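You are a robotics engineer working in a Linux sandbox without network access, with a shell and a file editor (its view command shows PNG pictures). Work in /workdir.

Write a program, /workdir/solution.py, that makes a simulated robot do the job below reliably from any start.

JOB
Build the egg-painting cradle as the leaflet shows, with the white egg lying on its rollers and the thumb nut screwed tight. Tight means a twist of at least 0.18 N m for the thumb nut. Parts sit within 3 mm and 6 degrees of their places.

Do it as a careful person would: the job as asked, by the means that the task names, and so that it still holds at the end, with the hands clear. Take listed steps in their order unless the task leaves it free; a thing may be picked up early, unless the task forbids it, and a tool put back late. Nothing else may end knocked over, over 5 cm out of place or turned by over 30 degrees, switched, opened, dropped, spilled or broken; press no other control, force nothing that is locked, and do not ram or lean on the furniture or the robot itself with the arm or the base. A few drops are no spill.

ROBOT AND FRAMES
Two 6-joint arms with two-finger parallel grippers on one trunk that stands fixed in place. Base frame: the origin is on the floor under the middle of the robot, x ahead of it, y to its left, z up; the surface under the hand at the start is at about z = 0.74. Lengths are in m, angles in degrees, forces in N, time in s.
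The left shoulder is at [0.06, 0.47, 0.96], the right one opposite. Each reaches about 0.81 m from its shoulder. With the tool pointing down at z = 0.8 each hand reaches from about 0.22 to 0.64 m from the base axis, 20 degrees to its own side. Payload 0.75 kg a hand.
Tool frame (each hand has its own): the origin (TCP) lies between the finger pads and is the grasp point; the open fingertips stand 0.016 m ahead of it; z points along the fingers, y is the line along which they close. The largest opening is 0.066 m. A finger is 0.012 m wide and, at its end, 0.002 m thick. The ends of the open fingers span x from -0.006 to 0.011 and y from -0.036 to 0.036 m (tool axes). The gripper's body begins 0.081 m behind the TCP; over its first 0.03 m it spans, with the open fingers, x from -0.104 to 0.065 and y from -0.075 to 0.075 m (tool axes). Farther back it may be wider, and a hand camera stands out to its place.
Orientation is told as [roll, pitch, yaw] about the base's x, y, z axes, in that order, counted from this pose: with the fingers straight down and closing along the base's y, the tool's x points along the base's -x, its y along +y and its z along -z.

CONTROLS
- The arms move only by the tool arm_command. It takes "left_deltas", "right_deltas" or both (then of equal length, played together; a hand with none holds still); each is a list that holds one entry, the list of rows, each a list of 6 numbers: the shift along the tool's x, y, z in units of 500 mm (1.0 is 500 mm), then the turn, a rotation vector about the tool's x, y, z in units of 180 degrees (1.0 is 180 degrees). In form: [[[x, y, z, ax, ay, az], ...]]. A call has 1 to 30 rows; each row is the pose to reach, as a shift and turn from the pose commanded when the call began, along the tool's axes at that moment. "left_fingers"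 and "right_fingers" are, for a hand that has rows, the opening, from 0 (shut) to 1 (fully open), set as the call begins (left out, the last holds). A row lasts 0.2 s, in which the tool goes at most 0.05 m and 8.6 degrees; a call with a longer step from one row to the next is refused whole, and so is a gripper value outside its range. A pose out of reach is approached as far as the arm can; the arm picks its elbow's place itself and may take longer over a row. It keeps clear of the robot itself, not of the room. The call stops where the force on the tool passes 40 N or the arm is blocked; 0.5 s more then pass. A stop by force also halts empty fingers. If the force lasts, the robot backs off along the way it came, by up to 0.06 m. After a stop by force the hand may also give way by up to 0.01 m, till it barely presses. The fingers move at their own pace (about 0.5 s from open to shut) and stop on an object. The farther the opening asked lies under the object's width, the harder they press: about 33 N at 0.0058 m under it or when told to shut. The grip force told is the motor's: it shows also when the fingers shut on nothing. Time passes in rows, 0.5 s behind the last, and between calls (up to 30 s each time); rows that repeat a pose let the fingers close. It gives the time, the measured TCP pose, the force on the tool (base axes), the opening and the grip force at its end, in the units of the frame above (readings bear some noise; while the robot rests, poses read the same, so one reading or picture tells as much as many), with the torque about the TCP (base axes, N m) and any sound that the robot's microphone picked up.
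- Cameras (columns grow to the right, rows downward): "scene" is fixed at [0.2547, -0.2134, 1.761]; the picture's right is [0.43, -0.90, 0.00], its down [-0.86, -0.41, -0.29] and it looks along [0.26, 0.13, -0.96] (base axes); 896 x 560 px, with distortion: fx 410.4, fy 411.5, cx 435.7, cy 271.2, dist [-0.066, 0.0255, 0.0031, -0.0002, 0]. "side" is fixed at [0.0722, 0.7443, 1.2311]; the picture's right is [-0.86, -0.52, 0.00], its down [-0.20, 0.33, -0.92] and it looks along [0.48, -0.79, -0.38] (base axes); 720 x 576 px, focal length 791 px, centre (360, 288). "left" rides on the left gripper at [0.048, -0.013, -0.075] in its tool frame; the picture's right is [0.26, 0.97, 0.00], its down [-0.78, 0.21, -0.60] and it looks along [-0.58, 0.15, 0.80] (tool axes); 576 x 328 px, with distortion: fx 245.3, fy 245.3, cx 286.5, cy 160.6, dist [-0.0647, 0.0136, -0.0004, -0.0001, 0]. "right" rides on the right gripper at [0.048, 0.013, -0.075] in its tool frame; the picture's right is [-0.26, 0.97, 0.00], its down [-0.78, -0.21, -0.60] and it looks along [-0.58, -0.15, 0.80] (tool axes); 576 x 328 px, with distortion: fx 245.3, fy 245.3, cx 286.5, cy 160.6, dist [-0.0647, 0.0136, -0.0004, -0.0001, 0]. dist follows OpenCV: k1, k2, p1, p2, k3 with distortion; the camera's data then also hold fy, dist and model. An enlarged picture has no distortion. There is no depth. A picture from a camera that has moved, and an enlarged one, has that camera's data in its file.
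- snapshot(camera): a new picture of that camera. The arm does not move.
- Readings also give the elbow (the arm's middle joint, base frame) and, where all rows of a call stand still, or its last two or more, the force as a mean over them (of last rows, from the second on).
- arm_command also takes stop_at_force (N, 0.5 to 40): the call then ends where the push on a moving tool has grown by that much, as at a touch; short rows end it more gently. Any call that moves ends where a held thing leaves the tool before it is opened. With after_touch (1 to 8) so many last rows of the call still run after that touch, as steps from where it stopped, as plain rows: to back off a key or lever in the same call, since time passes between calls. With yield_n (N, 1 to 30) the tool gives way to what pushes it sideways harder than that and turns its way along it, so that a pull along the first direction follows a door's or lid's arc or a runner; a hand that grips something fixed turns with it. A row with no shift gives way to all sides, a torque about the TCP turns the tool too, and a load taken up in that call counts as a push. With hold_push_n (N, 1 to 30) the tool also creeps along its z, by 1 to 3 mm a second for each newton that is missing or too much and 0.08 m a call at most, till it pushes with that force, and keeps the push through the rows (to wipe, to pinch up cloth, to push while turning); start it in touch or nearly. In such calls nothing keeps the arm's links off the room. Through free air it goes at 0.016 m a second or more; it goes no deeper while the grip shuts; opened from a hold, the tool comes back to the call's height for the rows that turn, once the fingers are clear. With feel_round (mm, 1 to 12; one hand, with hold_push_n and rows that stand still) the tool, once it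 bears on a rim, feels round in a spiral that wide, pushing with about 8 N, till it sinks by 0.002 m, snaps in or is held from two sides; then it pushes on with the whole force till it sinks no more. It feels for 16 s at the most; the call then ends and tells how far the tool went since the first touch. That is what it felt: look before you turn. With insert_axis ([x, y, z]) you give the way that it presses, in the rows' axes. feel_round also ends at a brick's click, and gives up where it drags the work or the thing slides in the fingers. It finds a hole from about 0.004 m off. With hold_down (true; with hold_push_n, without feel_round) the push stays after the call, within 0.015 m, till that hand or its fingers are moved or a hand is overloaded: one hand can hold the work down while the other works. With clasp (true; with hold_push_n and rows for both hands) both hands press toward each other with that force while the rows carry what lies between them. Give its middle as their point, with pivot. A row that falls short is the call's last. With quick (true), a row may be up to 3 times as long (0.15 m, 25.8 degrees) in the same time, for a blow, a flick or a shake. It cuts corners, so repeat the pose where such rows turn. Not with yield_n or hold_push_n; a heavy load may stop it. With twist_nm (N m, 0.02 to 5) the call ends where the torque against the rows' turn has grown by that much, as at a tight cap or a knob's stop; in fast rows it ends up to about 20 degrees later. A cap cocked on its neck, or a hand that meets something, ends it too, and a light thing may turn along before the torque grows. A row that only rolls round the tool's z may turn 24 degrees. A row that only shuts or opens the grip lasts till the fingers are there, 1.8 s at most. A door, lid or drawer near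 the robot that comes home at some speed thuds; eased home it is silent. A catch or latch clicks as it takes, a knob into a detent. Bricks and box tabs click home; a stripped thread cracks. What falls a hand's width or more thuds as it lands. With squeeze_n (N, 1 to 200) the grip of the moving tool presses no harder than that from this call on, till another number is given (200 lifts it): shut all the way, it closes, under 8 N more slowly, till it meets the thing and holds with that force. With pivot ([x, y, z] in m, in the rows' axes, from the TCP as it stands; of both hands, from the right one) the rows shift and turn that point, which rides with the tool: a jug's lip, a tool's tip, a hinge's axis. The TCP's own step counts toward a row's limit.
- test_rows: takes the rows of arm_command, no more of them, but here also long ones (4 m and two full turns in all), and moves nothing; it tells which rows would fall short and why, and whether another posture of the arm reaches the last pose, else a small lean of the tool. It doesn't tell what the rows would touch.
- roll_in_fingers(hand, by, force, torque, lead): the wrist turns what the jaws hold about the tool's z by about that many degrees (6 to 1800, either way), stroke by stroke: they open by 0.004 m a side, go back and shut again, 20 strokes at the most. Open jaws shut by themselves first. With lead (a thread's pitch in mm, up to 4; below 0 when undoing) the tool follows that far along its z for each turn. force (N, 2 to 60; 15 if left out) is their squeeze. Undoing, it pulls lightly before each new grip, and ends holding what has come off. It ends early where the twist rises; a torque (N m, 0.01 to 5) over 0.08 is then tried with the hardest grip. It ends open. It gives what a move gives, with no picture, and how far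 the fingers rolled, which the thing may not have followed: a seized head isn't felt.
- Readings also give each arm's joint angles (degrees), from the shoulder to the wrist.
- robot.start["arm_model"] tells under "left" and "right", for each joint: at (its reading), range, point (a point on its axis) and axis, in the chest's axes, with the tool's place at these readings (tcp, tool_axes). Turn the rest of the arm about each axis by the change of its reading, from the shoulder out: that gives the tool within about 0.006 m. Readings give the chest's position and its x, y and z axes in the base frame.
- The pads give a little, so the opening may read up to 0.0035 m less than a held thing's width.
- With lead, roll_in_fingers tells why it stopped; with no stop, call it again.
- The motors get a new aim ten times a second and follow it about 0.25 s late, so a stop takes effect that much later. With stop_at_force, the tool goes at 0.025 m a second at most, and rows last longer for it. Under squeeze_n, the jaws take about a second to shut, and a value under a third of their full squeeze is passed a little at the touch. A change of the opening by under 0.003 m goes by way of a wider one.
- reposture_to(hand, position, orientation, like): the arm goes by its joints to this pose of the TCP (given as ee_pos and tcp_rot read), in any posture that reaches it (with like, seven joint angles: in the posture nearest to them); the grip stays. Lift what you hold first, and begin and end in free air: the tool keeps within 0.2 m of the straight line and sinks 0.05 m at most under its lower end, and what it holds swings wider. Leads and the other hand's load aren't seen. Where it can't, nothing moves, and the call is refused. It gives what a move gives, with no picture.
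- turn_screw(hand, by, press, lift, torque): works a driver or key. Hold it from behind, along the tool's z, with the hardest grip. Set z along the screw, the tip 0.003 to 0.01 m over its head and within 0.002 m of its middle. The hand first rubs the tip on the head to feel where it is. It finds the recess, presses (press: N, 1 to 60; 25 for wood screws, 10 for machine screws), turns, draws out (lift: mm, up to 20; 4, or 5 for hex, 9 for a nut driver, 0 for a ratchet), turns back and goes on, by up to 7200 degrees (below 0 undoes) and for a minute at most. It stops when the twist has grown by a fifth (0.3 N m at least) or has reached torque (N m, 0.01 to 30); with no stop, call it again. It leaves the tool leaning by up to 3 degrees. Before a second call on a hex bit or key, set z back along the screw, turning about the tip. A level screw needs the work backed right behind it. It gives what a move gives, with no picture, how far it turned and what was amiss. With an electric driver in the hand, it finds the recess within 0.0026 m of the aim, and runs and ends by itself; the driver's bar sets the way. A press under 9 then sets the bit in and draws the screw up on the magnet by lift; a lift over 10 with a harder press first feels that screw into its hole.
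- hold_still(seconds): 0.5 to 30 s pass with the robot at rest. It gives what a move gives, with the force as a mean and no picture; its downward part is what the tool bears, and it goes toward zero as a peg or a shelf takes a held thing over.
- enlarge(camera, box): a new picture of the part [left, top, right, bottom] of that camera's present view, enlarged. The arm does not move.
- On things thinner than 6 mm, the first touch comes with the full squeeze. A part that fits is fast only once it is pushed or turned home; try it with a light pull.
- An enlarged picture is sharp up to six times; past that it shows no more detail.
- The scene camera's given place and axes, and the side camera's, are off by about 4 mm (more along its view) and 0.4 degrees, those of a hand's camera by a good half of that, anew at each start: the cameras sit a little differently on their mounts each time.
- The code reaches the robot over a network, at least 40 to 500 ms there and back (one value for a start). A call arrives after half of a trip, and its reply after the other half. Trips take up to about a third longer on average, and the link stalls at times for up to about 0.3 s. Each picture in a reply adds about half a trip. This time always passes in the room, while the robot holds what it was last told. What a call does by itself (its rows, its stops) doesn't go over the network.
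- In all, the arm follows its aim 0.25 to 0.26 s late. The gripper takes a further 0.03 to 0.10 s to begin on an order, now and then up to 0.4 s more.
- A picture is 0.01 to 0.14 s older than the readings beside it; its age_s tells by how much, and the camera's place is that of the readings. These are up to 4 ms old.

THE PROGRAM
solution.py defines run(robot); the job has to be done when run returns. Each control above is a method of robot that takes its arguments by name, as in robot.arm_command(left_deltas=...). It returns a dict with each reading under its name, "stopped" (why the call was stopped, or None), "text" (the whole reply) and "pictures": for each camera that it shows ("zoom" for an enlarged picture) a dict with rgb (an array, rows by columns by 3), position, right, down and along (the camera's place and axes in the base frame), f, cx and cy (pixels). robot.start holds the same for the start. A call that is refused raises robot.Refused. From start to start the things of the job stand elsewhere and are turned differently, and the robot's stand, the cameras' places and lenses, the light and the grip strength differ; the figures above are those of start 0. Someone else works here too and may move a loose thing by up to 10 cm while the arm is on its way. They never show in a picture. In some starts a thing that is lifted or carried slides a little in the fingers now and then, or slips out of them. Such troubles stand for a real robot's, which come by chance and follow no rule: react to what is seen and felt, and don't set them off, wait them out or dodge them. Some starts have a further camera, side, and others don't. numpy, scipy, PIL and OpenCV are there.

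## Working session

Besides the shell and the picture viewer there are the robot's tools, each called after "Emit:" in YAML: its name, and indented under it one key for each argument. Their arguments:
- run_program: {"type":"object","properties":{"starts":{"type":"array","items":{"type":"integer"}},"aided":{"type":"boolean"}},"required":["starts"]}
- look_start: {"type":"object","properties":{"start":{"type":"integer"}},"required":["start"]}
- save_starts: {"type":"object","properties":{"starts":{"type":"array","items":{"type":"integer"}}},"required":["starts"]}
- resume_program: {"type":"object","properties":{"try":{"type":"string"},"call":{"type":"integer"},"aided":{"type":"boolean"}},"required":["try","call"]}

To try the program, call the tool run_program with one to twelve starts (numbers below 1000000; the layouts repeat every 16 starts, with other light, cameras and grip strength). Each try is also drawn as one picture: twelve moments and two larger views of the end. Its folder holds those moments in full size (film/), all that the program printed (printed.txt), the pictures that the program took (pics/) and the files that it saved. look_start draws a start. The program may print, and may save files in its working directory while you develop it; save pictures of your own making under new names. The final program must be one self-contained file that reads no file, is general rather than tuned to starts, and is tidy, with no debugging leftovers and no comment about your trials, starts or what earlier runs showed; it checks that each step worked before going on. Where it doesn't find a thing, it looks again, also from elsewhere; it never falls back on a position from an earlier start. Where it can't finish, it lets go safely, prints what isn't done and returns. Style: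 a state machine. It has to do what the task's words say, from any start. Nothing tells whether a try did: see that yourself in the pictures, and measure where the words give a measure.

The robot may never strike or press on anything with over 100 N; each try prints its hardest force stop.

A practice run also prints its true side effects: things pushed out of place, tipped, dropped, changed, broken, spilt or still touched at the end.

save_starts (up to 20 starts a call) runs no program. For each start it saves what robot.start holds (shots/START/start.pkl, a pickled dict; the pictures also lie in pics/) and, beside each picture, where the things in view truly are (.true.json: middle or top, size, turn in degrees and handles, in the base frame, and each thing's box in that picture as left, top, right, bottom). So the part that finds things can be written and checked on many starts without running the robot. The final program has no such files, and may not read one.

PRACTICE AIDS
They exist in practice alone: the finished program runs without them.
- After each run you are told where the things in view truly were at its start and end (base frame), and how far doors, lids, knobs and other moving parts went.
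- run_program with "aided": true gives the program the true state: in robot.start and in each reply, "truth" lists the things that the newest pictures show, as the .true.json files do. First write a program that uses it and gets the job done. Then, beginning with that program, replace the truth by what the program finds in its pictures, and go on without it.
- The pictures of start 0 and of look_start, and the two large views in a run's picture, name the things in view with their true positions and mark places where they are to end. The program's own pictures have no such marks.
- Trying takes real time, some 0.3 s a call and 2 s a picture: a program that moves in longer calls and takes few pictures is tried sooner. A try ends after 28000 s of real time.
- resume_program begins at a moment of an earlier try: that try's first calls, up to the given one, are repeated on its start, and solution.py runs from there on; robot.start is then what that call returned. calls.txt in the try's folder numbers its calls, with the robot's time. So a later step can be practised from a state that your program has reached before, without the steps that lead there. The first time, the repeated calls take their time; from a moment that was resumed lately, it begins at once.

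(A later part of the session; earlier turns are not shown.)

```bash
cd /workdir && cat src/00_head.py src/10_geometry.py src/20_shapes.py
```

```text
"""Builds the egg-painting cradle."""

import collections
import copy
import itertools

import cv2
import numpy as np
from scipy.sparse.csgraph import connected_components
from scipy.spatial import ConvexHull
from scipy.spatial.transform import Rotation

COLOURS = {
    "wood": (186, 155, 113), "teal": (80, 113, 117), "blue": (76, 114, 160), "orange": (218, 120, 57),
    "red": (182, 60, 55), "steel": (142, 141, 141), "black": (40, 40, 41), "white": (212, 209, 206),
    "brass": (143, 107, 35), "slot": (61, 45, 27), "bore": (42, 22, 1), "paper": (205, 203, 203),
    "unsure": (40, 40, 41),
}
MATERIALS = list(COLOURS)
# ---------------------------------------------------------------- geometry

MM = 0.001
X, Y, Z = np.eye(3)


def unit(v):
    return v / np.maximum(np.linalg.norm(v, axis=-1, keepdims=True), 1e-12)


def pose(position=(0, 0, 0), axes=np.eye(3)):
    """A 4 x 4 matrix. Like the functions that follow, it also takes stacks."""
    T = np.zeros(np.broadcast_shapes(np.shape(position)[:-1], axes.shape[:-2]) + (4, 4))
    T[..., :3, :3], T[..., :3, 3], T[..., 3, 3] = axes, position, 1
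    return T


def shift(x=0.0, y=0.0, z=0.0):
    return pose(np.stack(np.broadcast_arrays(x, y, z), -1))


def turn(axis, degrees):
    a, K = np.radians(degrees)[..., None, None], np.cross(np.eye(3), axis)
    return pose(axes=np.eye(3) + np.sin(a) * K + (1 - np.cos(a)) * (K @ K))


def inverse(T):
    return np.linalg.inv(T)


def apply(T, points):
    return np.asarray(points) @ T[:3, :3].T + T[:3, 3]


def nudged(T, step):
    """T shifted by step[:3] and turned about its own origin by step[3:] (base axes)."""
    step = np.array(step, float)
    return pose(T[..., :3, 3] + step[..., :3], Rotation.from_rotvec(step[..., 3:]).as_matrix() @ T[..., :3, :3])


def difference(A, B):
    """The step for which nudged(B, step) is A."""
    rotation = Rotation.from_matrix(A[..., :3, :3] @ B[..., :3, :3].swapaxes(-1, -2))
    return np.concatenate([A[..., :3, 3] - B[..., :3, 3], rotation.as_rotvec()], -1)


def angle_between(a, b):
    return float(np.degrees(np.arccos(np.clip(unit(a) @ unit(b), -1, 1))))


def heading(v):
    return float(np.degrees(np.arctan2(v[1], v[0])))


def spread(mm, degrees, axes=np.eye(3)):
    """Square root of a pose's covariance, from deviations along and about the given axes."""
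    deviations = np.r_[np.ones(3) * mm * MM, np.radians(np.ones(3) * degrees)]
    return np.kron(np.eye(2), axes) * deviations


def sliding(mm, degrees):
    """The spread of a thing that stands level."""
    return spread((mm, mm, 0), (0, 0, degrees))


class Solid:
    """A convex piece of one material, less its convex holes. Corners are given in mm."""

    CREASE = np.cos(np.radians(35))

    def __init__(self, corners, material, holes=()):
        self.material, self.holes = MATERIALS.index(material), holes
        corners = np.asarray(corners, float) * MM
        hull = ConvexHull(corners)
        self.corners = corners[hull.vertices]
        self.centre = (corners.min(0) + corners.max(0)) / 2
        self.radius = np.linalg.norm(corners - self.centre, axis=1).max()
        _, first, plane_of = np.unique(hull.equations.round(5) + 0.0, axis=0,
                                       return_index=True, return_inverse=True)
        self.normals, self.offsets = hull.equations[first, :3], hull.equations[first, 3]
        points, tangents, faces = [], [], []
        for facet, triangle in enumerate(hull.simplices):
            for k, other in enumerate(hull.neighbors[facet]):
                if plane_of[facet] < plane_of[other]:
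                    a, b = corners[np.delete(triangle, k)]
                    n = max(1, round(np.linalg.norm(b - a) / MM))
                    points.append(a + np.outer((np.arange(n) + 0.5) / n, b - a))
                    tangents.append(np.tile((b - a) / n, (n, 1)))
                    faces.append(np.tile([plane_of[facet], plane_of[other]], (n, 1)))
        self.points, self.tangents, self.faces = map(np.vstack, (points, tangents, faces))
        self.sharp = np.prod(self.normals[self.faces], axis=1).sum(1) < self.CREASE
        smooth = np.zeros((len(first),) * 2, bool)
        smooth[tuple(self.faces[~self.sharp].T)] = True
        self.patches = connected_components(smooth, directed=False)[1]

    def edges(self, eye):
        """Points and tangents of the creases and outlines that face the eye."""
        facing = (self.normals @ eye + self.offsets > 0)[self.faces].sum(1)
        chosen = [(self, (facing == 1) | (facing == 2) & self.sharp)]
        chosen += [(hole, hole.sharp) for hole in self.holes]
        return (np.vstack([s.points[m] for s, m in chosen]),
                np.vstack([s.tangents[m] for s, m in chosen]))

    def span(self, eye, rays):
        """Where rays enter and leave the hull, and through which planes."""
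        slope = rays @ self.normals.T + 1e-15
        reach = -(self.normals @ eye + self.offsets) / slope
        enter, leave = np.where(slope < 0, reach, -np.inf), np.where(slope > 0, reach, np.inf)
        return enter.max(1), leave.min(1), enter.argmax(1), leave.argmin(1)

    def cast(self, eye, rays):
        """Distance, material, smooth patch and normal at which each ray meets the solid."""
        near, far, plane, _ = self.span(eye, rays)
        material = np.full(len(rays), self.material)
        patch, normal = self.patches[plane], self.normals[plane]
        for k, hole in enumerate(self.holes):
            enter, leave, _, plane = hole.span(eye, rays)
            m = (enter <= near + 1e-7) & (near < leave)
            near[m], material[m], normal[m] = leave[m], hole.material, -hole.normals[plane[m]]
            patch[m] = 30 * (k + 1) + hole.patches[plane[m]]
        return np.where((near < far - 1e-7) & (near > 0), near, np.inf), material, patch, normal

    def distance(self, points):
        """A lower bound of the distance to the hull; below zero inside."""
        return (points @ self.normals.T + self.offsets).max(-1)


def prism(outline, low, high, axis=2):
    return np.vstack([np.insert(np.asarray(outline, float), axis, end, axis=1) for end in (low, high)])


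def box(x, y, z):
    return np.array(list(itertools.product(x, y, z)), float)


def circle(radius, x=0.0, y=0.0, sides=28):
    a = np.arange(sides) * 2 * np.pi / sides
    return np.c_[x + radius * np.cos(a), y + radius * np.sin(a)]


class Body:
    """A rigid thing: its solids and where it is believed to be."""

    def __init__(self, name, solids, T=np.eye(4)):
        self.name, self.solids, self.T = name, solids, T
        points = np.vstack([s.corners for s in solids] + [s.points for s in solids])
        self.cloud = points[np.unique(np.round(points / (3 * MM)), axis=0, return_index=True)[1]]
        self.middle, self.half = (points.max(0) + points.min(0)) / 2, np.ptp(points, axis=0) / 2
        self.radius = np.linalg.norm(points - self.middle, axis=1).max()

    @property
    def position(self):
        return self.T[:3, 3]

    def at(self, T):
        twin = copy.copy(self)
        twin.T = T
        return twin

    def telling(self, doubt):
        """The part of a spread of its pose that makes a difference."""
        return doubt

    def distance(self, other, most):
        """How near the other's edges come to this body, if nearer than most."""
        T = inverse(self.T) @ other.T
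        if (np.abs(apply(T, other.middle) - self.middle) > self.half + other.radius + most).any():
            return most
        points = apply(T, other.cloud)
        points = points[(np.abs(points - self.middle) < self.half + most).all(1)]
        return min(s.distance(points).min(initial=most) for s in self.solids) if len(points) else most


def gap(these, those, most=10 * MM):
    """The least distance between two sets of bodies, if less than most."""
    for a, b in itertools.product(these, those):
        most = b.distance(a, a.distance(b, most))
    return most


def cast(bodies, eye, rays):
    """Distance, material, patch number and normal of the first surface on each unit ray."""
    n = len(rays)
    near, normal = np.full(n, np.inf), np.tile(Z, (n, 1))
    material, patch = np.full(n, MATERIALS.index("wood")), np.full(n, -1)
    count = itertools.count(step=100)
    for body in bodies:
        R = body.T[:3, :3]
        own_eye, own_rays = (eye - body.position) @ R, rays @ R
        for solid, number in zip(body.solids, count):
            to = solid.centre - own_eye
            close = np.flatnonzero(to @ to - (own_rays @ to) ** 2 < solid.radius ** 2)
            if len(close):
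                t, m, p, v = solid.cast(own_eye, own_rays[close])
                first = t < near[close]
                i = close[first]
                near[i], material[i], patch[i], normal[i] = t[first], m[first], number + p[first], v[first] @ R.T
    return near, material, patch, normal
# ---------------------------------------------------------------- the kit's shapes (mm)
# Board and base: origin on the table, x from the slots toward the post, z up.
# Loose parts: origin in their middle, x along their length.

BOARD_TOP, BASE_TOP, POST_TOP, STUD_TOP = 6, 26, 126, 144
SLOT_X, SLOT_Y, POST_X, NOTCH_X = -15, 50, 32, 17
PLATE_SHOULDER, PLATE_TOP, NOTCH_FLOOR = -17, 29, 17
GUIDE_HOLE_X, FINGERTIP = 10, 17
NUT_HOME, THREAD, PITCH = POST_TOP + 17, 5.9, 1.0


def rod(radius, start, end, material):
    return Solid(prism(circle(radius), start, end, axis=0), material)


def board_shape():
    rails = [Solid(box((15, 103), (y - 4, y + 4), (BOARD_TOP, 28)), "wood",
                   [Solid(prism([(x - 3, 20), (x + 3, 20), (x + 6, 28), (x - 6, 28)], y - 4, y + 4, axis=1), "wood")
                    for x in (33, 85)]) for y in (-140, -240)]
    return [Solid(box((-120, 120), (-280, 280), (0, BOARD_TOP - 0.005)), "wood"),
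            Solid(box((-120, 120), (-280, 280), (BOARD_TOP - 0.005, BOARD_TOP)), "teal"),
            Solid(box((22, 78), (141, 229), (BOARD_TOP, 19.5)), "wood"),
            Solid(box((-82, -38), (157, 213), (BOARD_TOP, 15.5)), "wood",
                  [Solid(box((-74, -46), (165, 205), (7, 15.5)), "wood")])] + rails


def leaflet_shape():
    """Its origin is the middle of its foot."""
    return [Solid(prism([(0, 0), (135, 265), (137, 264), (2, 0)], -210, 210, axis=1), "paper")]


def base_shape():
    slots = [Solid(box((SLOT_X - 20.35, SLOT_X + 20.35), (y - 4.33, y + 4.33), (12, BASE_TOP)), "slot")
             for y in (-SLOT_Y, SLOT_Y)]
    tenon = np.vstack([box((-6, 6), (-6, 6), (POST_TOP, 134.5)), box((-5, 5), (-5, 5), (135.5,))]) + POST_X * X
    stud = np.vstack([prism(circle(3, sides=16), 135.5, 143), prism(circle(2, sides=16), 143, STUD_TOP)]) + POST_X * X
    return [Solid(box((-70, 55), (-90, 90), (BOARD_TOP, BASE_TOP)), "wood", slots),
            Solid(box((POST_X - 15, POST_X + 15), (-11, 11), (BASE_TOP, POST_TOP)), "wood"),
            Solid(tenon, "wood"), Solid(stud, "steel")]


def plate_shape():
    outlines = [[(-32, PLATE_SHOULDER), (32, PLATE_SHOULDER), (32, NOTCH_FLOOR), (-32, NOTCH_FLOOR)],
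                [(s * x, z) for s in (-1, 1) for x, z in ((13.7, NOTCH_FLOOR), (13.7, 26.6), (11.3, PLATE_TOP))]]
    outlines += [[(s * x, z) for x, z in ((20.3, NOTCH_FLOOR), (32, NOTCH_FLOOR), (32, PLATE_TOP),
                                          (22.7, PLATE_TOP), (20.3, 26.6))] for s in (-1, 1)]
    return ([Solid(prism(outline, -4, 4, axis=1), "blue") for outline in outlines]
            + [Solid(box((-20, 20), (-4, 4), (-29, PLATE_SHOULDER)), "wood")])


def roller_shape(knob):
    solids = [rod(3, -57, 57, "steel")]
    for s in (-1, 1):
        solids += [rod(11, 11 * s, 17 * s, "black"), rod(6, 57 * s, 61 * s, "steel")]
    if knob:
        solids.append(Solid(np.vstack([prism(circle(11), 63, 74, axis=0), prism(circle(9), 61, 76, axis=0)]), "red"))
    return solids


def egg_shape():
    angles = np.linspace(0.08, np.pi - 0.08, 18)
    return [Solid(np.vstack([np.insert(circle(np.sin(a) * (22 - 1.7 * np.cos(a))), 0, 29 * np.cos(a), axis=1)
                             for a in angles]), "white")]


def guide_shape():
    outline = np.vstack([circle(r, x, s * (12 - r)) for r, x in ((11, -39), (5, 45)) for s in (-1, 1)])
    square = box((-6.3, 6.3), (-6.3, 6.3), (-5, 5)) + GUIDE_HOLE_X * X
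    return [Solid(prism(outline, -5, 5), "orange", [Solid(square, "slot"), Solid(prism(circle(5, -37), -5, 5), "slot")])]


def nut_shape():
    return [Solid(prism(circle(radius), *ends), "brass", [Solid(prism(circle(3.3, sides=16), *ends), "bore")])
            for radius, ends in ((14, (-3, 7)), (8, (-7, -3)))]


def deck_shape():
    """The plate on which the arms stand, in the robot's axes."""
    return [Solid(box((-200, 195), (-600, 600), (700, 830)), "unsure")]


def finger_shape():
    """In the tool's axes, with y counted outward from the pad."""
    sections = (((-3, 8), 3, FINGERTIP), ((-8, 12), 7, 0), ((-22, 23), 24, -38), ((-27, 29), 27, -50), ((-22, 22), 27, -80))
    return [Solid(np.vstack([box(x, (0, y), (z,)) for x, y, z in sections]), "unsure")]


def palm_shape(camera):
    boxes = (((-33, 30), (-76, 76), (-103, -78)), ((-113, -65), (-22, 22), (-138, -96)),
             ((-70, 0), (-22, 22), (-140, -108)), ((-26, 26), (-30, 30), (-225, -103)))
    lens = apply(camera, box((-10, 10), (-10, 10), (-19, -1)) * MM) / MM
    return [Solid(box(*b), "unsure") for b in boxes] + [Solid(lens, "unsure")]
```

```bash
cd /workdir && cat src/30_vision.py src/40_kinematics.py src/50_arm.py
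```

```text
# ---------------------------------------------------------------- fitting shapes to pictures

def tone(rgb):
    """Two hue figures and a brightness, in units of their usual scatter. Light cancels in differences."""
    mix = np.array([[7, 0, -7], [-5, 10, -5], [0.9, 0.9, 0.9]], np.float32)
    return np.log(np.asarray(rgb, np.float32) + 12) @ mix.T


TONES = tone(list(COLOURS.values()))


def sample(image, uv):
    """Bilinear values at an (a, b, 2) array of pixel places."""
    return cv2.remap(image, np.ascontiguousarray(uv, np.float32), None, cv2.INTER_LINEAR,
                     borderMode=cv2.BORDER_REPLICATE)


def camera_pose(picture):
    axes = np.array([picture["right"], picture["down"], picture["along"]]).T
    return pose(picture["position"], Rotation.from_matrix(axes).as_matrix())


class View:
    """An enlarged picture (these have no distortion) and where its camera is believed to be."""

    def __init__(self, picture, T):
        self.T, self.f = T, picture["f"]
        self.centre = np.array([picture["cx"], picture["cy"]]) - 0.5
        self.rgb = cv2.GaussianBlur(picture["rgb"].astype(np.float32), (0, 0), 0.7)
        self.tones = tone(self.rgb)
        self.size = np.array(self.rgb.shape[1::-1])

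    @property
    def eye(self):
        return self.T[:3, 3]

    def project(self, points):
        p = (points - self.eye) @ self.T[:3, :3]
        return self.f * p[..., :2] / np.maximum(p[..., 2:], 1e-4) + self.centre

    def shows(self, uv, margin=4):
        return ((uv > margin) & (uv < self.size - 1 - margin)).all(-1)

    def rays(self, uv):
        return unit(np.c_[(uv - self.centre) / self.f, np.ones(len(uv))]) @ self.T[:3, :3].T


class Edges:
    """The edge points of some bodies that a view should show, with the colour step expected at each."""

    def __init__(self, view, bodies, others, spacing=4.0):
        self.view, self.bodies = view, bodies
        points, tangents, owner = [], [], []
        for k, body in enumerate(bodies):
            for solid in body.solids:
                p, t = solid.edges(apply(inverse(body.T), view.eye))
                points.append(apply(body.T, p))
                tangents.append(t @ body.T[:3, :3].T)
                owner.append(np.full(len(p), k))
        points, tangents, owner = map(np.concatenate, (points, tangents, owner))
        uv = view.project(points)
        along = view.project(points + tangents) - uv
        run = np.cumsum(np.minimum(np.linalg.norm(along, axis=1), spacing) * view.shows(uv)) // spacing
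        i = np.flatnonzero(np.diff(run, prepend=0) > 0)
        scene = list(bodies) + list(others)
        across = unit(along[:, ::-1] * [1, -1])
        offsets = np.array([-0.1, 0.1, -2.0, 2.0])[:, None, None]
        hits = cast(scene, view.eye, view.rays((uv[i] + offsets * across[i]).reshape(-1, 2)))
        near, material, patch = (h.reshape(4, -1) for h in hits[:3])
        normal = hits[3].reshape(4, -1, 3)
        beyond = near[:2] - np.linalg.norm(points[i] - view.eye, axis=1)
        visible = (beyond.max(0) > -0.5 * MM) & (beyond.min(0) < 0.5 * MM) & (beyond.min(0) > -6 * MM)
        alone = (patch[:2] == patch[2:]).all(0)
        differs = (material[0] != material[1]) | ((normal[0] * normal[1]).sum(1) < Solid.CREASE)
        keep = visible & alone & differs & (material != MATERIALS.index("unsure")).all(0)
        i = i[keep]
        self.points, self.uv, self.across, self.owner = points[i], uv[i], across[i], owner[i]
        self.step = TONES[material[1, keep]] - TONES[material[0, keep]]
        self.contrast = np.linalg.norm(self.step, axis=1)

    def likeness(self, step, i=slice(None)):
        """From 0 to 1: how well colour steps of shape (points, n, 3) agree with the expected ones."""
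        contrast = self.contrast[i, None]
        along = np.einsum("pnc,pc->pn", step, unit(self.step[i]))
        size = np.sqrt(np.einsum("pnc,pnc->pn", step, step)) + 1e-6
        border = np.clip(along / (0.6 * contrast + 1e-6), 0, 1) * np.clip(2.5 * along / size - 1.2, 0, 1)
        fold = 0.4 * np.clip(np.abs(step[..., 2]) / 0.6, 0, 1) * np.clip(2 * np.abs(step[..., 2]) / size - 0.5, 0, 1)
        return np.where(contrast > 0.5, border, fold)

    def match(self, reach):
        """For each point, how far across the picture's edge lies (pixels), and how well it matches."""
        s = np.arange(-reach - 2, reach + 2.01, 0.5)
        line = self.uv[:, None] + s[:, None] * self.across[:, None]
        aside = self.across[:, None, ::-1] * [1, -1]
        rgb = sum(sample(self.view.rgb, line + k * aside) for k in (-1.2, 0, 1.2)) / 3
        tones = tone(rgb)
        like = self.likeness(tones[:, 8:] - tones[:, :-8])
        slope = np.linalg.norm(rgb[:, 5:-1] - rgb[:, 1:-5], axis=2)
        before, here, after = slope[:, :-2], slope[:, 1:-1], slope[:, 2:]
        like *= (here >= before) & (here > after) & (here > 5)
        best = np.arange(len(like)), (like * np.sqrt(here) * np.exp(-(s[4:-4] / reach) ** 2)).argmax(1)
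        fine = 0.25 * (after - before)[best] / np.maximum((2 * here - before - after)[best], 1e-3)
        return s[4:-4][best[1]] + np.clip(fine, -0.25, 0.25), like[best]

    def flow(self, unknowns):
        """How the points move in the picture with the unknowns' scaled steps: (points, 2, 6 n)."""
        R = self.view.T[:3, :3]
        p = (self.points - self.view.eye) @ R
        by_point = (R.T[:2] - p[:, :2, None] / p[:, 2:, None] * R[:, 2]) * self.view.f / p[:, 2:, None]
        columns = []
        for u in unknowns:
            sign = np.array([b in u.riders for b in self.bodies], float)[self.owner] - (self.view in u.riders)
            arm = (self.points - u.T[:3, 3])[:, None]
            columns.append(sign[:, None, None] * np.concatenate([by_point, np.cross(arm, by_point)], 2) @ u.spread)
        return np.concatenate(columns, 2)


class Unknown:
    """A pose to be fitted, how far it may be off, and the bodies and views that move with it."""

    def __init__(self, T, spread_, riders):
        self.T, self.start, self.spread, self.riders = T, T, spread_, riders
        self.x = np.zeros(6)

    def set(self, scaled_step):
        self.x = scaled_step
        self.put(nudged(self.start, self.spread @ scaled_step))

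    def put(self, T):
        change = T @ inverse(self.T)
        for rider in self.riders:
            rider.T = change @ rider.T
        self.T = T


class Fit:
    """Moves the unknowns till the bodies' edges lie on those in the views."""

    PIXEL_NOISE = 0.8

    def __init__(self, views, unknowns, bodies, others=(), search=True):
        self.views, self.unknowns, self.bodies, self.others = views, unknowns, bodies, others
        self.x = np.concatenate([unknown.x for unknown in unknowns])
        self.covariance = np.eye(len(self.x))
        self.found = dict.fromkeys(bodies, 0)
        self.expected = dict.fromkeys(bodies, 0)
        if search:
            self.search()
        for reach in (5, 3, 2):
            self.refine(reach)

    def edges(self):
        every = [Edges(view, self.bodies, self.others) for view in self.views]
        return [e for e in every if len(e.uv)]

    def move(self, step):
        self.x = self.x + step
        for unknown, x in zip(self.unknowns, self.x.reshape(-1, 6)):
            unknown.set(x)

    def search(self, tries=700):
        """Random search from coarse to fine, for a start from which refining can't go astray."""
        random = np.random.default_rng(0)
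        sets = []
        for e in self.edges():
            flow = e.flow(self.unknowns).astype(np.float32)
            i = random.permutation(np.flatnonzero((e.contrast > 0.5) & flow.any((1, 2))))[:260]
            if len(i):
                sets.append((e, i, flow[i]))
        if not sets:
            return
        x = random.normal(size=(2 * tries, len(self.x)))
        x[0], scatter = 0, 0.45
        for _ in range(5):
            score = -0.5 * ((x + self.x) ** 2).sum(1)
            for e, i, flow in sets:
                width = np.clip(0.6 * scatter * np.linalg.norm(np.einsum("pc,pcx->px", e.across[i], flow), axis=1), 1.5, 9)
                uv = (flow @ x.T.astype(np.float32)).transpose(0, 2, 1) + e.uv[i, None].astype(np.float32)
                half = (e.across[i] * width[:, None])[:, None].astype(np.float32)
                score += 0.5 * e.likeness(sample(e.view.tones, uv + half) - sample(e.view.tones, uv - half), i).sum(0)
            best = x[np.argsort(-score)[:14]]
            x = np.vstack([best, best[random.integers(14, size=tries)] + 0.7 * scatter * random.normal(size=(tries, len(self.x)))])
            scatter *= 0.5
        self.move(best[0])

    def refine(self, reach):
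        sets = self.edges()
        if not sets:
            return
        J = np.vstack([np.einsum("pc,pcx->px", e.across, e.flow(self.unknowns)) for e in sets])
        offset, like = np.hstack([e.match(reach) for e in sets])
        step = np.zeros(len(self.x))
        for scale in np.geomspace(reach, 0.5, 6):
            weight = like / (1 + ((offset - J @ step) / scale) ** 2) ** 2 / self.PIXEL_NOISE ** 2
            self.covariance = np.linalg.inv(J.T * weight @ J + np.eye(len(step)))
            step = self.covariance @ (J.T @ (weight * offset) - self.x)
        self.move(step)
        owner, clear = np.concatenate([e.owner for e in sets]), np.concatenate([e.contrast for e in sets]) > 0.5
        hit = clear & (like > 0.3) & (np.abs(offset - J @ step) < 1.0)
        for k, body in enumerate(self.bodies):
            self.found[body], self.expected[body] = int(hit[owner == k].sum()), int(clear[owner == k].sum())

    def share(self, *bodies):
        """The part of these bodies' expected edge points that was found; few points count for less."""
        bodies = bodies or self.bodies
        return sum(self.found[b] for b in bodies) / (sum(self.expected[b] for b in bodies) + 5)

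    def uncertainty(self, unknown):
        k = 6 * self.unknowns.index(unknown)
        return unknown.spread @ self.covariance[k:k + 6, k:k + 6] @ unknown.spread.T
# ---------------------------------------------------------------- an arm's kinematics (degrees)

JOINT_AXES = np.array([Z, Y, Y, Z, Y, Z])
ELBOW_SET, UPPER_ARM, FOREARM, HAND = 0.05955, 0.3, 0.3, 0.1997
LINKS = shift([0, ELBOW_SET, 0, 0, 0, 0], 0, [0, UPPER_ARM, FOREARM, 0, 0, HAND])


def chain(q):
    """The frames at the links' ends, counted from the shoulder. The last is the tool's."""
    frames = [np.eye(4)]
    for axis, angle, link in zip(JOINT_AXES, np.moveaxis(q, -1, 0), LINKS):
        frames.append(frames[-1] @ turn(axis, angle) @ link)
    return np.stack(frames[1:], -3)


def forward(q):
    return chain(q)[..., -1, :, :]


def jacobian(q):
    """For each joint, the tool's step for one radian."""
    frames = chain(q)
    axes = np.einsum("...jab,jb->...ja", frames[..., :3, :3], JOINT_AXES)
    arms = frames[..., -1:, :3, 3] - (frames @ inverse(LINKS))[..., :3, 3]
    return np.concatenate([np.cross(axes, arms), axes], -1)


def levers(q):
    """The lever that a weight at the tool has on each joint."""
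    return -jacobian(q)[..., 2]


def backward(T):
    """The joints for a tool pose, elbow up. Out of reach, the arm is stretched."""
    wrist = T[..., :3, 3] - HAND * T[..., :3, 2]
    upper, lean = np.hypot(ELBOW_SET, UPPER_ARM), np.arctan2(ELBOW_SET, UPPER_ARM)
    bend = np.arccos(np.clip(((wrist ** 2).sum(-1) - upper ** 2 - FOREARM ** 2) / (2 * upper * FOREARM), -1, 1))
    x, y, z = np.moveaxis(wrist, -1, 0)
    rise = np.arctan2(FOREARM * np.sin(bend), upper + FOREARM * np.cos(bend))
    waist, shoulder, elbow = np.degrees([np.arctan2(y, x), np.arctan2(np.hypot(x, y), z) - rise - lean, bend + lean])
    M = turn(Y, -shoulder - elbow) @ turn(Z, -waist) @ T
    hand = np.degrees([np.arctan2(M[..., 1, 2], M[..., 0, 2]), np.arccos(np.clip(M[..., 2, 2], -1, 1)),
                       np.arctan2(M[..., 2, 1], -M[..., 2, 0])])
    return np.stack([waist, shoulder, elbow, *hand], -1)


class Calibration:
    """Where an arm's tool and camera truly are at given joint readings, learnt from that camera's views."""

    STAND, LENS, MISFIT = spread(7, 0.5), spread(2, 0.25), spread(0.4, 0.08)
    ZEROS, SAG = np.array([0.7, 0.5, 0.5, 3.0, 2.0, 3.0]), np.array([0, 0.4, 0.5, 0.6, 0.6, 0])

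    def __init__(self, shoulder, camera):
        self.nominal = shoulder, camera
        self.sightings = []
        self.x, self.covariance = np.zeros(24), np.eye(24)
        self.set(self.x)

    def set(self, x):
        stand, lens, zeros, sag = x.reshape(4, 6)
        self.shoulder, self.camera = nudged(self.nominal[0], self.STAND @ stand), nudged(self.nominal[1], self.LENS @ lens)
        self.zeros, self.sag = self.ZEROS * zeros, self.SAG * sag

    def tool(self, q):
        return self.shoulder @ forward(q + self.zeros + self.sag * levers(q))

    def joints(self, T):
        q = backward(inverse(self.shoulder) @ T) - self.zeros
        return q - self.sag * levers(q)

    def slopes(self, q):
        """The camera's pose, and how it changes with each unknown figure."""
        poses = []
        for change in np.eye(25, 24) * 0.01:
            self.set(self.x + change)
            poses.append(self.tool(q) @ self.camera)
        return poses[-1], np.stack([difference(T, poses[-1]) for T in poses[:-1]], -1) / 0.01

    def doubt(self, q):
        """The spread of the camera's pose."""
        shoulder, (_, J) = self.shoulder, self.slopes(q)
        self.shoulder = shoulder
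        return np.linalg.cholesky(J @ self.covariance @ J.T + 4 * self.MISFIT ** 2)

    def learn(self, q, seen, covariance):
        self.sightings.append((q, seen, inverse(np.linalg.cholesky(covariance + self.MISFIT ** 2))))
        qs, poses, scales = map(np.array, zip(*self.sightings))
        crowd = np.exp(-(np.linalg.norm(qs - qs[:, None], axis=2) / 15) ** 2).sum(1)
        for k in range(3):
            T, J = self.slopes(qs)
            J, miss = scales @ J, np.einsum("nab,nb->na", scales, difference(poses, T))
            weight = 1 / crowd / (1 + (k > 0) * (miss ** 2).sum(1) / 30)
            self.covariance = inverse(np.einsum("n,nai,naj->ij", weight, J, J) + np.eye(24))
            self.x = self.x + self.covariance @ (np.einsum("n,nai,na->i", weight, J, miss) - self.x)
        self.set(self.x)
        self.anchor(q, seen)

    def anchor(self, q, seen):
        """Takes up what the model misses at this posture."""
        self.shoulder = seen @ inverse(self.tool(q) @ self.camera) @ self.shoulder
# ---------------------------------------------------------------- moving an arm

DOWN = turn(Y, 180)
FULL_OPENING, EMPTY = 66 * MM, 2.5 * MM
STIFFNESS = np.array([200, 300, 250, 15, 60, 10])


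class Trouble(Exception):
    """A step went wrong."""


def friction(q):
    """How far each joint trails its order: the middle and the half width of the band in which it sticks."""
    lever = levers(q)
    upper, fore = np.sin(np.radians([q[1] + 11.2, q[1] + q[2]]))
    middle = [0, -0.6 - 1.13 * upper + 0.18 * fore - lever[2], 0.58 - 0.75 * fore - 0.6 * lever[2],
              -2.5 * lever[3], -1.9 * lever[4], 0]
    half = [0.15, 0.16 + abs(0.56 * upper + 0.51 * fore + 0.66 * lever[2]), max(0.2, 0.36 * fore + 1.35 * lever[2] - 0.28),
            0.2, 0.28, 0.27]
    return np.array(middle), np.array(half)


def within_reach(start, end):
    """The postures, as few as a row's length allows, that lead from start to end."""
    step = difference(forward(end), forward(start))
    rows = max(np.linalg.norm(step[:3]) / 0.047, np.degrees(np.linalg.norm(step[3:])) / 8)
    return list(np.linspace(start, end, 2 + int(rows))[1:])


class Arm:
    """Moves by joint angles, ordering each joint ahead by what its friction holds back."""

    def __init__(self, robot, side):
        self.robot, self.side = robot, side
        self.sign = 1 if side == "right" else -1
        self.mirror = np.array([self.sign, 1, 1, self.sign, 1, self.sign])
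        self.shoulder = shift(0.06, -0.47 * self.sign, 0.96)
        self.parked = self.mirror * [-20, -25, 118, 0, 80, 0]
        self.read(robot.start)
        self.ordered, self.opening, self.held = self.q + friction(self.q)[0], FULL_OPENING, None
        lens = inverse(self.shoulder @ forward(self.q)) @ camera_pose(robot.start["pictures"][side])
        self.model = Calibration(self.shoulder, lens)
        self.palm, self.finger = Body("palm", palm_shape(lens)), Body("finger", finger_shape())
        self.forearm = Body("forearm", [Solid(box((-28, 28), (-32, 32), (-330, 25)), "unsure")])

    def read(self, reply):
        """Takes the joint angles, made finer by the tool's pose, and the fingers' opening."""
        self.reply, self.width = reply, reply[f"{self.side}_width"]
        q = self.mirror * np.delete(reply[f"{self.side}_joint angles"], 2)
        axes = Rotation.from_euler("xyz", reply[f"{self.side}_tcp_rot"], degrees=True).as_matrix()
        scale = inverse(spread(0.1, 0.04))
        miss = scale @ difference(pose(reply[f"{self.side}_ee_pos"], axes) @ DOWN, self.shoulder @ forward(q))
        J = scale @ jacobian(q).T * np.radians(0.04)
        self.q = q + 0.04 * np.linalg.solve(J.T @ J + np.eye(6), J.T @ miss)

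    @property
    def T(self):
        return self.model.tool(self.q)

    def bodies(self, T, opening):
        fingers = [self.finger.at(T @ np.diag([1, s, 1, 1]) @ shift(y=opening / 2)) for s in (-1, 1)]
        return [self.palm.at(T)] + fingers

    def forearm_at(self, q):
        return self.forearm.at(self.model.shoulder @ chain(q + self.model.zeros)[3])

    def order(self, postures):
        """Sends the arm through these joint angles, a row for each."""
        for first in range(0, len(postures), 30):
            batch, before = np.array(postures[first:first + 30]), self.T
            rows = difference(inverse(forward(self.ordered)) @ forward(batch), np.eye(4)) / np.repeat([0.5, np.pi], 3)
            fingers = float(np.clip(self.opening / FULL_OPENING, 0, 1))
            self.read(self.robot.arm_command(**{f"{self.side}_deltas": [rows.tolist()], f"{self.side}_fingers": fingers}))
            self.ordered = batch[-1]
            if self.held:
                self.held.T = self.T @ inverse(before) @ self.held.T
            if self.reply["stopped"] or "out of reach" in self.reply["text"] or np.abs(self.q - self.ordered).max() > 12:
                self.ordered = self.q + friction(self.q)[0]
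                raise Trouble(f"the {self.side} arm stopped: {self.reply['stopped'] or 'it fell short'}")

    def follow(self, path, pace=1.0, free=True):
        """Runs along a path of joint angles, and ends with the joints at ease.

        Rows count from the order before, so what a move in free air misses corrects the record of that order.
        """
        postures, start = [], self.q
        for end in path:
            step = np.abs(np.radians(end - start) @ jacobian(np.array([start, (start + end) / 2, end]))).max(0)
            size = max(np.linalg.norm(step[:3]) / (24 * MM), np.degrees(np.linalg.norm(step[3:])) / 5,
                       np.abs(end - start).max() / 8)
            for q in np.linspace(start, end, 2 + int(size / pace))[1:]:
                middle, half = friction(q)
                postures += within_reach(postures[-1] if postures else self.ordered,
                                         q + middle + np.clip((end - start) / 0.04, -1, 1) * half)
            start = end
        self.order(postures + [postures[-1]] * 2 + [start + friction(start)[0]])
        if free:
            self.ordered = self.ordered + (0.5 if len(postures) > 8 else 0.2) * np.clip(self.q - start, -1.5, 1.5)

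    def line(self, T, pace=0.4, free=True):
        """Moves the tool straight to T."""
        step = difference(T, self.T)
        count = 1 + int(max(np.linalg.norm(step[:3]) / (10 * MM), np.degrees(np.linalg.norm(step[3:])) / 3))
        self.follow(self.model.joints(nudged(self.T, np.linspace(0, step, count + 1)[1:])), pace, free)

    def settle(self, T, tries, mm):
        """Moves to T again and again till the tool comes to rest near enough."""
        for _ in range(tries):
            self.line(T)
            if np.linalg.norm((self.T - T)[:3, 3] * [1, 1, 0.6]) < mm * MM:
                return

    def ease(self):
        """Takes the load off whatever the tool touches."""
        self.follow([self.q], free=False)

    def press(self, T, newtons):
        """Presses down at T, by ordering the joints as far beyond as they give way under that force."""
        q = self.model.joints(T)
        self.follow([q, q + np.degrees(newtons * levers(q) / STIFFNESS)], 0.2, free=False)

    def set_fingers(self, opening):
        self.opening = opening
        self.order([self.ordered])

    def grips(self, width):
        """Whether the shut fingers have something of this width between them."""
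        return max(width - 4.5 * MM, EMPTY) < self.width < width + 2 * MM

    def twist(self):
        """The torque against a clockwise turn about the vertical, as felt by the last joint, which has the least friction."""
        along = forward(self.q)[:3, 2]
        return along @ self.reply[f"{self.side}_torque"] / along[2]
```

```bash
cd /workdir && cat src/55_parts.py src/58_search.py src/60_bench.py
```

```text
# ---------------------------------------------------------------- the parts, and how they can be gripped

Grip = collections.namedtuple("Grip", "T width opening parting cost")
ALIKE_STEP = 10


def grips(point, width, depth, tilts, yaw=0, cost=0.0, spare=14):
    """Tool poses in a part's axes: leaning by each tilt, with the fingertips depth mm beyond the point."""
    above = shift(*np.multiply(point, MM)) @ turn(Z, yaw)
    back = shift(-2.5 * MM, 0, (depth - FINGERTIP) * MM)
    widths = np.array([width, width + spare, width + min(spare, 8.5)]) * MM
    return [Grip(above @ turn(Y, -tilt) @ DOWN @ turn(Z, flip) @ back, *widths, cost) for tilt in tilts for flip in (0, 180)]


class Part(Body):
    """A loose part.

    seat: its pose on the base; depth: how far it goes in; alike, axis: the turns that leave it the same;
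    mark: the solid whose colour gives it away; rests: the ways in which it can lie; sweep: the turn that it gets at its seat;
    double: the pose, in its own axes, that is most easily mistaken for the true one; variants: all that the pictures allow.
    """

    def __init__(self, name, solids, colour, seat, depth, grips_, alike=turn(Z, [0]), axis=None, rests=(0,), sweep=0,
                 double=turn(Z, 180)):
        super().__init__(name, solids)
        self.seat, self.depth, self.grips, self.axis = seat, depth * MM, grips_, axis
        self.alike = alike if axis is None else (alike[:, None] @ turn(axis, np.arange(0, 360, ALIKE_STEP))).reshape(-1, 4, 4)
        self.mark = next(solid for solid in solids if MATERIALS[solid.material] == colour)
        self.rests, self.sweep, self.double, self.variants = turn(X, rests), sweep, double, shift([0])

    def telling(self, doubt):
        if self.axis is None:
            return doubt
        spin = np.r_[0, 0, 0, self.T[:3, :3] @ self.axis]
        return doubt - np.outer(spin, spin @ doubt)

    def off(self, T):
        """How far it is from the pose T: the shift, and the least angle to any pose alike."""
        axis = self.axis
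        if axis is None:
            return self.position - T[:3, 3], np.degrees(np.linalg.norm(difference(self.T, T @ self.alike)[:, 3:], axis=1).min())
        return self.position - T[:3, 3], min(angle_between(self.T[:3, :3] @ axis, A[:3, :3] @ axis) for A in T @ self.alike)

    def is_at(self, T, mm, degrees):
        away, angle = self.off(T)
        return np.linalg.norm(away) < mm * MM and angle < degrees


def kit():
    """The parts in the leaflet's order."""
    tilts, either_way = range(-75, 76, 5), turn(Z, [0, 180])

    def seat(x, y, z, yaw=0):
        return shift(x * MM, y * MM, z * MM) @ turn(Z, yaw)

    def plate(name, y):
        holds = grips((0, 0, 6), 8, 12, tilts) + grips((9.15, 0, 24), 45.7, 0, tilts, yaw=90, cost=3, spare=4.6)
        return Part(name, plate_shape(), "blue", seat(SLOT_X, y, BASE_TOP - PLATE_SHOULDER), 12, holds, either_way, rests=(0, 90))

    def roller(name, x, colour, **options):
        shaft, *wheels = roller_shape(colour == "red")
        finger, rims = Body("finger", finger_shape()), Body("wheels", wheels)
        holds = [grip for along in (-47, -37, -31, 0, 31, 37, 47) for depth, spare, cost in ((7, 14, 0), (4, 9, 1.5))
                 for grip in grips((along, 0, 0), 6, depth, range(-50, 51, 10), cost=cost + abs(along) / 100, spare=spare)
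                 if gap([finger.at(grip.T @ shift(y=3 * MM))], [rims]) > -1.2 * MM]
        holds += grips((0, 0, 4.5), 34, 0, [0], yaw=90, cost=1.5)
        return Part(name, [shaft] + wheels, colour, seat(x, 0, 63, -90), 12, holds, axis=X, **options)

    return [plate("right plate", -SLOT_Y), plate("left plate", SLOT_Y),
            roller("plain roller", SLOT_X + NOTCH_X, "black", alike=either_way), roller("drive roller", SLOT_X - NOTCH_X, "red"),
            Part("egg", egg_shape(), "white", seat(SLOT_X, -0.6, 89.3, -90), 0, grips((0, 0, 0), 44, 8, tilts[1::2]), axis=X),
            Part("pen guide", guide_shape(), "orange", seat(POST_X - GUIDE_HOLE_X, 0, POST_TOP + 5), 9.5,
                 [g for x in (10, -5, -20) for g in grips((x, 0, 2), 24, 3, tilts, cost=(10 - x) / 30)], turn(X, [0, 180]),
                 rests=(0, 90)),
            Part("thumb nut", nut_shape(), "brass", seat(POST_X, 0, NUT_HOME + THREAD), 2.2,
                 grips((0, 0, 2), 28, 5, range(0, 76, 5)) + grips((0, 0, 1), 28, 1, range(80, 181, 10), cost=1),
                 axis=Z, rests=(0, 90, 180), sweep=60, double=shift(z=4 * MM) @ turn(X, 180))]
# ---------------------------------------------------------------- searching pictures by colour

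class Glance:
    """Every other pixel of a view, beside what the known bodies would show there."""

    SCATTER = np.array([1.1, 0.7, 0.7])

    def __init__(self, view, bodies):
        self.view, self.bodies = view, list(bodies)
        tones = view.tones[::2, ::2]
        self.shape, tones = tones.shape[:2], tones.reshape(-1, 3)
        self.rays = view.rays(2.0 * np.indices(self.shape)[::-1].reshape(2, -1).T)
        self.depth, self.material = cast(bodies, view.eye, self.rays)[:2]
        x, y, _ = (view.eye + self.rays * np.minimum(self.depth, 9)[:, None]).T
        self.on_table = (0.18 < x) & (x < 0.82) & (np.abs(y) < 0.65)
        ground = self.on_table & (self.material <= MATERIALS.index("teal"))
        light = np.median((tones - TONES[self.material])[ground], axis=0) if ground.any() else 0
        self.misfit = np.minimum((((tones - light)[:, None] - TONES) ** 2) @ self.SCATTER ** -2, 10)

    def add(self, body):
        depth, material = cast([body], self.view.eye, self.rays)[:2]
        self.material, self.depth = np.where(depth < self.depth, material, self.material), np.minimum(depth, self.depth)
        self.bodies.append(body)

    def gain(self, material, pixels=slice(None)):
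        """How much better than the known bodies this material accounts for the pixels."""
        i = np.arange(len(self.rays))[pixels]
        counts = self.on_table[i] & (self.material[i] < MATERIALS.index("paper"))
        return (self.misfit[i, self.material[i]] - self.misfit[i, material]) * counts

    def spots(self, material, least, most):
        """The pixels of each patch of this colour that nothing known accounts for, and whose area is within bounds."""
        mask = (self.gain(material) > 3).reshape(self.shape).astype(np.uint8)
        count, labels = cv2.connectedComponents(cv2.morphologyEx(mask, cv2.MORPH_OPEN, np.ones((2, 2))))
        areas = np.bincount(labels.ravel(), (2 * np.minimum(self.depth, 9) / self.view.f) ** 2)
        return [np.flatnonzero(labels == k) for k in np.argsort(-areas) if k and least < areas[k] < most]

    def ground(self, points):
        """The usual height of what is known to lie under the points."""
        eye = points.mean(0) + 0.12 * Z
        rays = unit(points - eye)
        return np.median(eye[2] + rays[:, 2] * cast(self.bodies, eye, rays)[0])

    def guesses(self, part):
        """For each spot of the part's colour, its score and the poses that would account for it best."""
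        eye, mark, found = self.view.eye, part.mark, []
        for spot in self.spots(mark.material, 0.25 * mark.radius ** 2, 9 * mark.radius ** 2)[:5]:
            ray, scored = unit(self.rays[spot].mean(0)), []
            near = np.flatnonzero(self.rays @ ray > np.cos(2.2 * part.radius / self.depth[spot].mean()))
            for rest in part.rests:
                corners, level = apply(rest, mark.corners - mark.centre), TABLE + 20 * MM
                for _ in range(3):
                    centre = eye + ray * (level - corners[:, 2].min() - eye[2]) / ray[2]
                    level = self.ground(centre + corners)
                for T in pose(centre) @ turn(Z, np.arange(0, 360, 9)) @ rest @ pose(-mark.centre):
                    depth, material = cast([part.at(T)], eye, self.rays[near])[:2]
                    seen = depth < self.depth[near] + 5 * MM
                    scored.append((self.gain(material[seen], near[seen]) @ (2 * depth[seen] / self.view.f) ** 2, T))
            scored.sort(key=lambda guess: -guess[0])
            poses = []
            for score, T in scored:
                if score > 0.8 * scored[0][0] > 0 and not any(part.at(T).is_at(other, 20, 50) for other in poses):
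                    poses.append(T)
            found += [(scored[0][0], poses[:4])] * bool(poses)
        return found
# ---------------------------------------------------------------- what is where

TABLE = 0.74
SEEN = 0.36


class Bench:
    """The things on the table, and the looks that keep their places up to date."""

    def __init__(self, robot, arms):
        self.robot, self.arms = robot, arms
        self.scene = camera_pose(robot.start["pictures"]["scene"])
        self.table = Body("table", [Solid(box((0, 1200), (-1000, 1000), (-300, 0)), "wood")], shift(z=TABLE))
        self.board, self.base = Body("board", board_shape()), Body("base", base_shape())
        self.leaflet, self.deck = Body("leaflet", leaflet_shape()), Body("deck", deck_shape())
        self.known, self.seated, self.watcher = [], [], None

    def obstacles(self, *but):
        return [b for b in (self.table, self.deck, self.board, self.base, self.leaflet, *self.known) if b not in but]

    def hands(self, *but):
        return [body for arm in self.arms if arm not in but for body in arm.bodies(arm.T, arm.width) + [arm.forearm_at(arm.q)]]

    def surroundings(self, *bodies):
        return self.obstacles(self.table, *bodies) + self.hands()

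    def exposure(self, part, eye, *but):
        """How much of the part is hidden from the eye neither by things nor by hands, these arms' aside."""
        sights = apply(part.T, part.cloud[::3]) - eye
        return np.mean(cast(self.obstacles(part) + self.hands(*but), eye, unit(sights))[0] > np.linalg.norm(sights, axis=1))

    def views(self, camera, T, point=None, radius=0.0, widest=1.0):
        """A list of one new view, of a ball about the point or of all that the camera sees.

        It is empty if the ball is out of sight, or fills more than the given share of the picture anyway.
        """
        lens = self.robot.start["pictures"][camera]
        size = np.array(lens["rgb"].shape[1::-1])
        low, high = 0 * size, size
        if point is not None:
            p = apply(inverse(T), point)
            slope, half = p[:2] / max(p[2], 1e-3), max(lens["f"] * radius / max(p[2], 1e-3), size[1] / 12)
            uv = lens["f"] * slope * (1 + lens.get("dist", [0])[0] * min(slope @ slope, 1.5)) + [lens["cx"], lens["cy"]]
            if (uv < 0).any() or (uv > size).any() or 2 * half > widest * size[1]:
                return []
            low = np.clip(uv - half, 0, size - 2 * half)
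            high = low + 2 * half
        return [View(self.robot.enlarge(camera=camera, box=[int(v) for v in (*low, *high)])["pictures"]["zoom"], T)]

    def overview(self):
        return [view for y in (-0.33, 0, 0.3) for view in self.views("scene", self.scene, (0.5, y, TABLE), 0.32)]

    def refit(self, views, bodies, poses, doubt):
        """Fits the first body, with the rest riding on it, from each pose. Gives (share, pose), best first, and keeps the best.

        Of poses that look alike, one in which the body rests on something is better than one in which it floats.
        """
        results, holder = [], Unknown(bodies[0].T, doubt, bodies)
        for T in poses:
            holder.put(T)
            for _ in range(2):
                unknown = Unknown(bodies[0].T, bodies[0].telling(doubt), bodies)
                fit = Fit(views, [unknown], bodies, self.surroundings(*bodies))
                if np.abs(unknown.x).max() < 1:
                    break
            holder.T = unknown.T
            results.append((fit.share(), unknown.T))
        results.sort(key=lambda result: 40 * max(gap([bodies[0].at(result[1])], self.obstacles(*bodies), 4 * MM), 0) - result[0])
        holder.put(results[0][1])
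        return results

    def find_board(self, views):
        """Finds the board, the base on it and the leaflet behind it, and by them the scene camera's own pose."""
        glances = [Glance(view, [self.table]) for view in views]
        spots = [g.view.eye + g.rays[i] * g.depth[i, None] for g in glances for i in g.spots(MATERIALS.index("teal"), 0.002, 1)]
        if not spots:
            raise Trouble("the board isn't to be seen")
        (x, y), (length, width), angle = cv2.minAreaRect(np.vstack(spots)[:, :2].astype(np.float32))
        outline = shift(x, y, TABLE) @ turn(Z, (angle + 90 * (length > width) + 90) % 180 - 90)
        if not self.seated:
            self.base.T = outline
        cradle = [self.base] + self.seated
        self.refit(views, [self.board], [outline], sliding(6, 1))
        if self.refit(views, cradle, [self.base.T], sliding(8, 4))[0][0] < 0.5:
            x, y, yaw = np.mgrid[-0.09:0.1:0.03, -0.09:0.1:0.03, -16:17:16].reshape(3, -1)
            self.refit(views, cradle, self.base.T @ shift(x, y) @ turn(Z, yaw), sliding(10, 6))
        camera = Unknown(self.scene, spread(5, 0.5), views)
        fit = Fit(views, [camera, Unknown(self.base.T, sliding(2, 1), cradle)], [self.board] + cradle,
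                  self.surroundings(self.board, *cradle))
        if min(fit.share(self.board), fit.share(self.base)) < 0.5:
            raise Trouble("the board and the base aren't clearly seen")
        self.scene = camera.T
        self.refit(views, [self.leaflet], self.board.T @ shift(0.165, [-0.1, 0, 0.1]), sliding(28, 4))

    def find_parts(self, views, parts):
        """Searches the views for these parts, the last first, since the drive roller would pass for a plain one."""
        glances = [Glance(view, self.obstacles() + self.hands()) for view in views]
        plates = [part for part in parts if part.name.endswith("plate")]
        for part in [part for part in parts[::-1] if part not in plates] + plates:
            if part.name == "plain roller" and not any(other.name == "drive roller" for other in self.known):
                continue
            for _, poses in sorted((guess for g in glances for guess in g.guesses(part)), key=lambda guess: -guess[0])[:4]:
                results = self.refit(views, [part], poses, spread(3, 6))
                if results[0][0] > 0.45:
                    part.variants = inverse(part.T) @ [T for share, T in results if share > 0.6 * results[0][0]]
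                    self.known.append(part)
                    for glance in glances:
                        glance.add(part)
                    break
        plates = [plate for plate in plates if plate in self.known]
        for plate, found in zip(plates, sorted(map(copy.copy, plates), key=lambda plate: plate.position[1])):
            plate.T, plate.variants = found.T, found.variants

    def look(self, arm, part=None, doubt=None, variants=None):
        """Fits the hand, the base and perhaps a part to new pictures from all the cameras that see them."""
        sights = {}
        for looker in [arm] + [self.watcher] * (self.watcher not in (None, arm)):
            camera = looker.T @ looker.model.camera
            views = self.views(looker.side, camera)
            if part:
                views += self.views(looker.side, camera, part.position, min(part.radius + 22 * MM, 58 * MM), 0.72)
            sights[looker] = views, Unknown(camera, 1.3 * looker.model.doubt(looker.q), views + [looker.held] * bool(looker.held))
        exposed = part and self.exposure(part, self.scene[:3, 3]) > 0.15
        above = self.views("scene", self.scene, part.position, 90 * MM) if exposed else []
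        views = [view for views, _ in sights.values() for view in views] + above
        at_hand = np.linalg.norm((arm.T - self.base.T)[:2, 3]) < 0.12
        base = Unknown(self.base.T, sliding(1.5, 1) if at_hand else sliding(0.2, 0.15),
                       [self.base] + [p for p in self.seated if p is not part])
        fixed = [self.board, *base.riders]
        unknowns = [hand for _, hand in sights.values()] + [base, Unknown(self.scene, spread(0.1, 0.005), above)]
        fit = Fit(views, unknowns, fixed, self.surroundings(*fixed))
        if part:
            self.refit(views, [part], part.T @ variants, doubt)
            unknowns.append(Unknown(part.T, part.telling(doubt), [part]))
            fit = Fit(views, unknowns, fixed + [part], self.surroundings(part, *fixed), search=False)
        if fit.share() > SEEN:
            for looker, (_, hand) in sights.items():
                looker.model.learn(looker.q, hand.T, fit.uncertainty(hand))
        return fit
```

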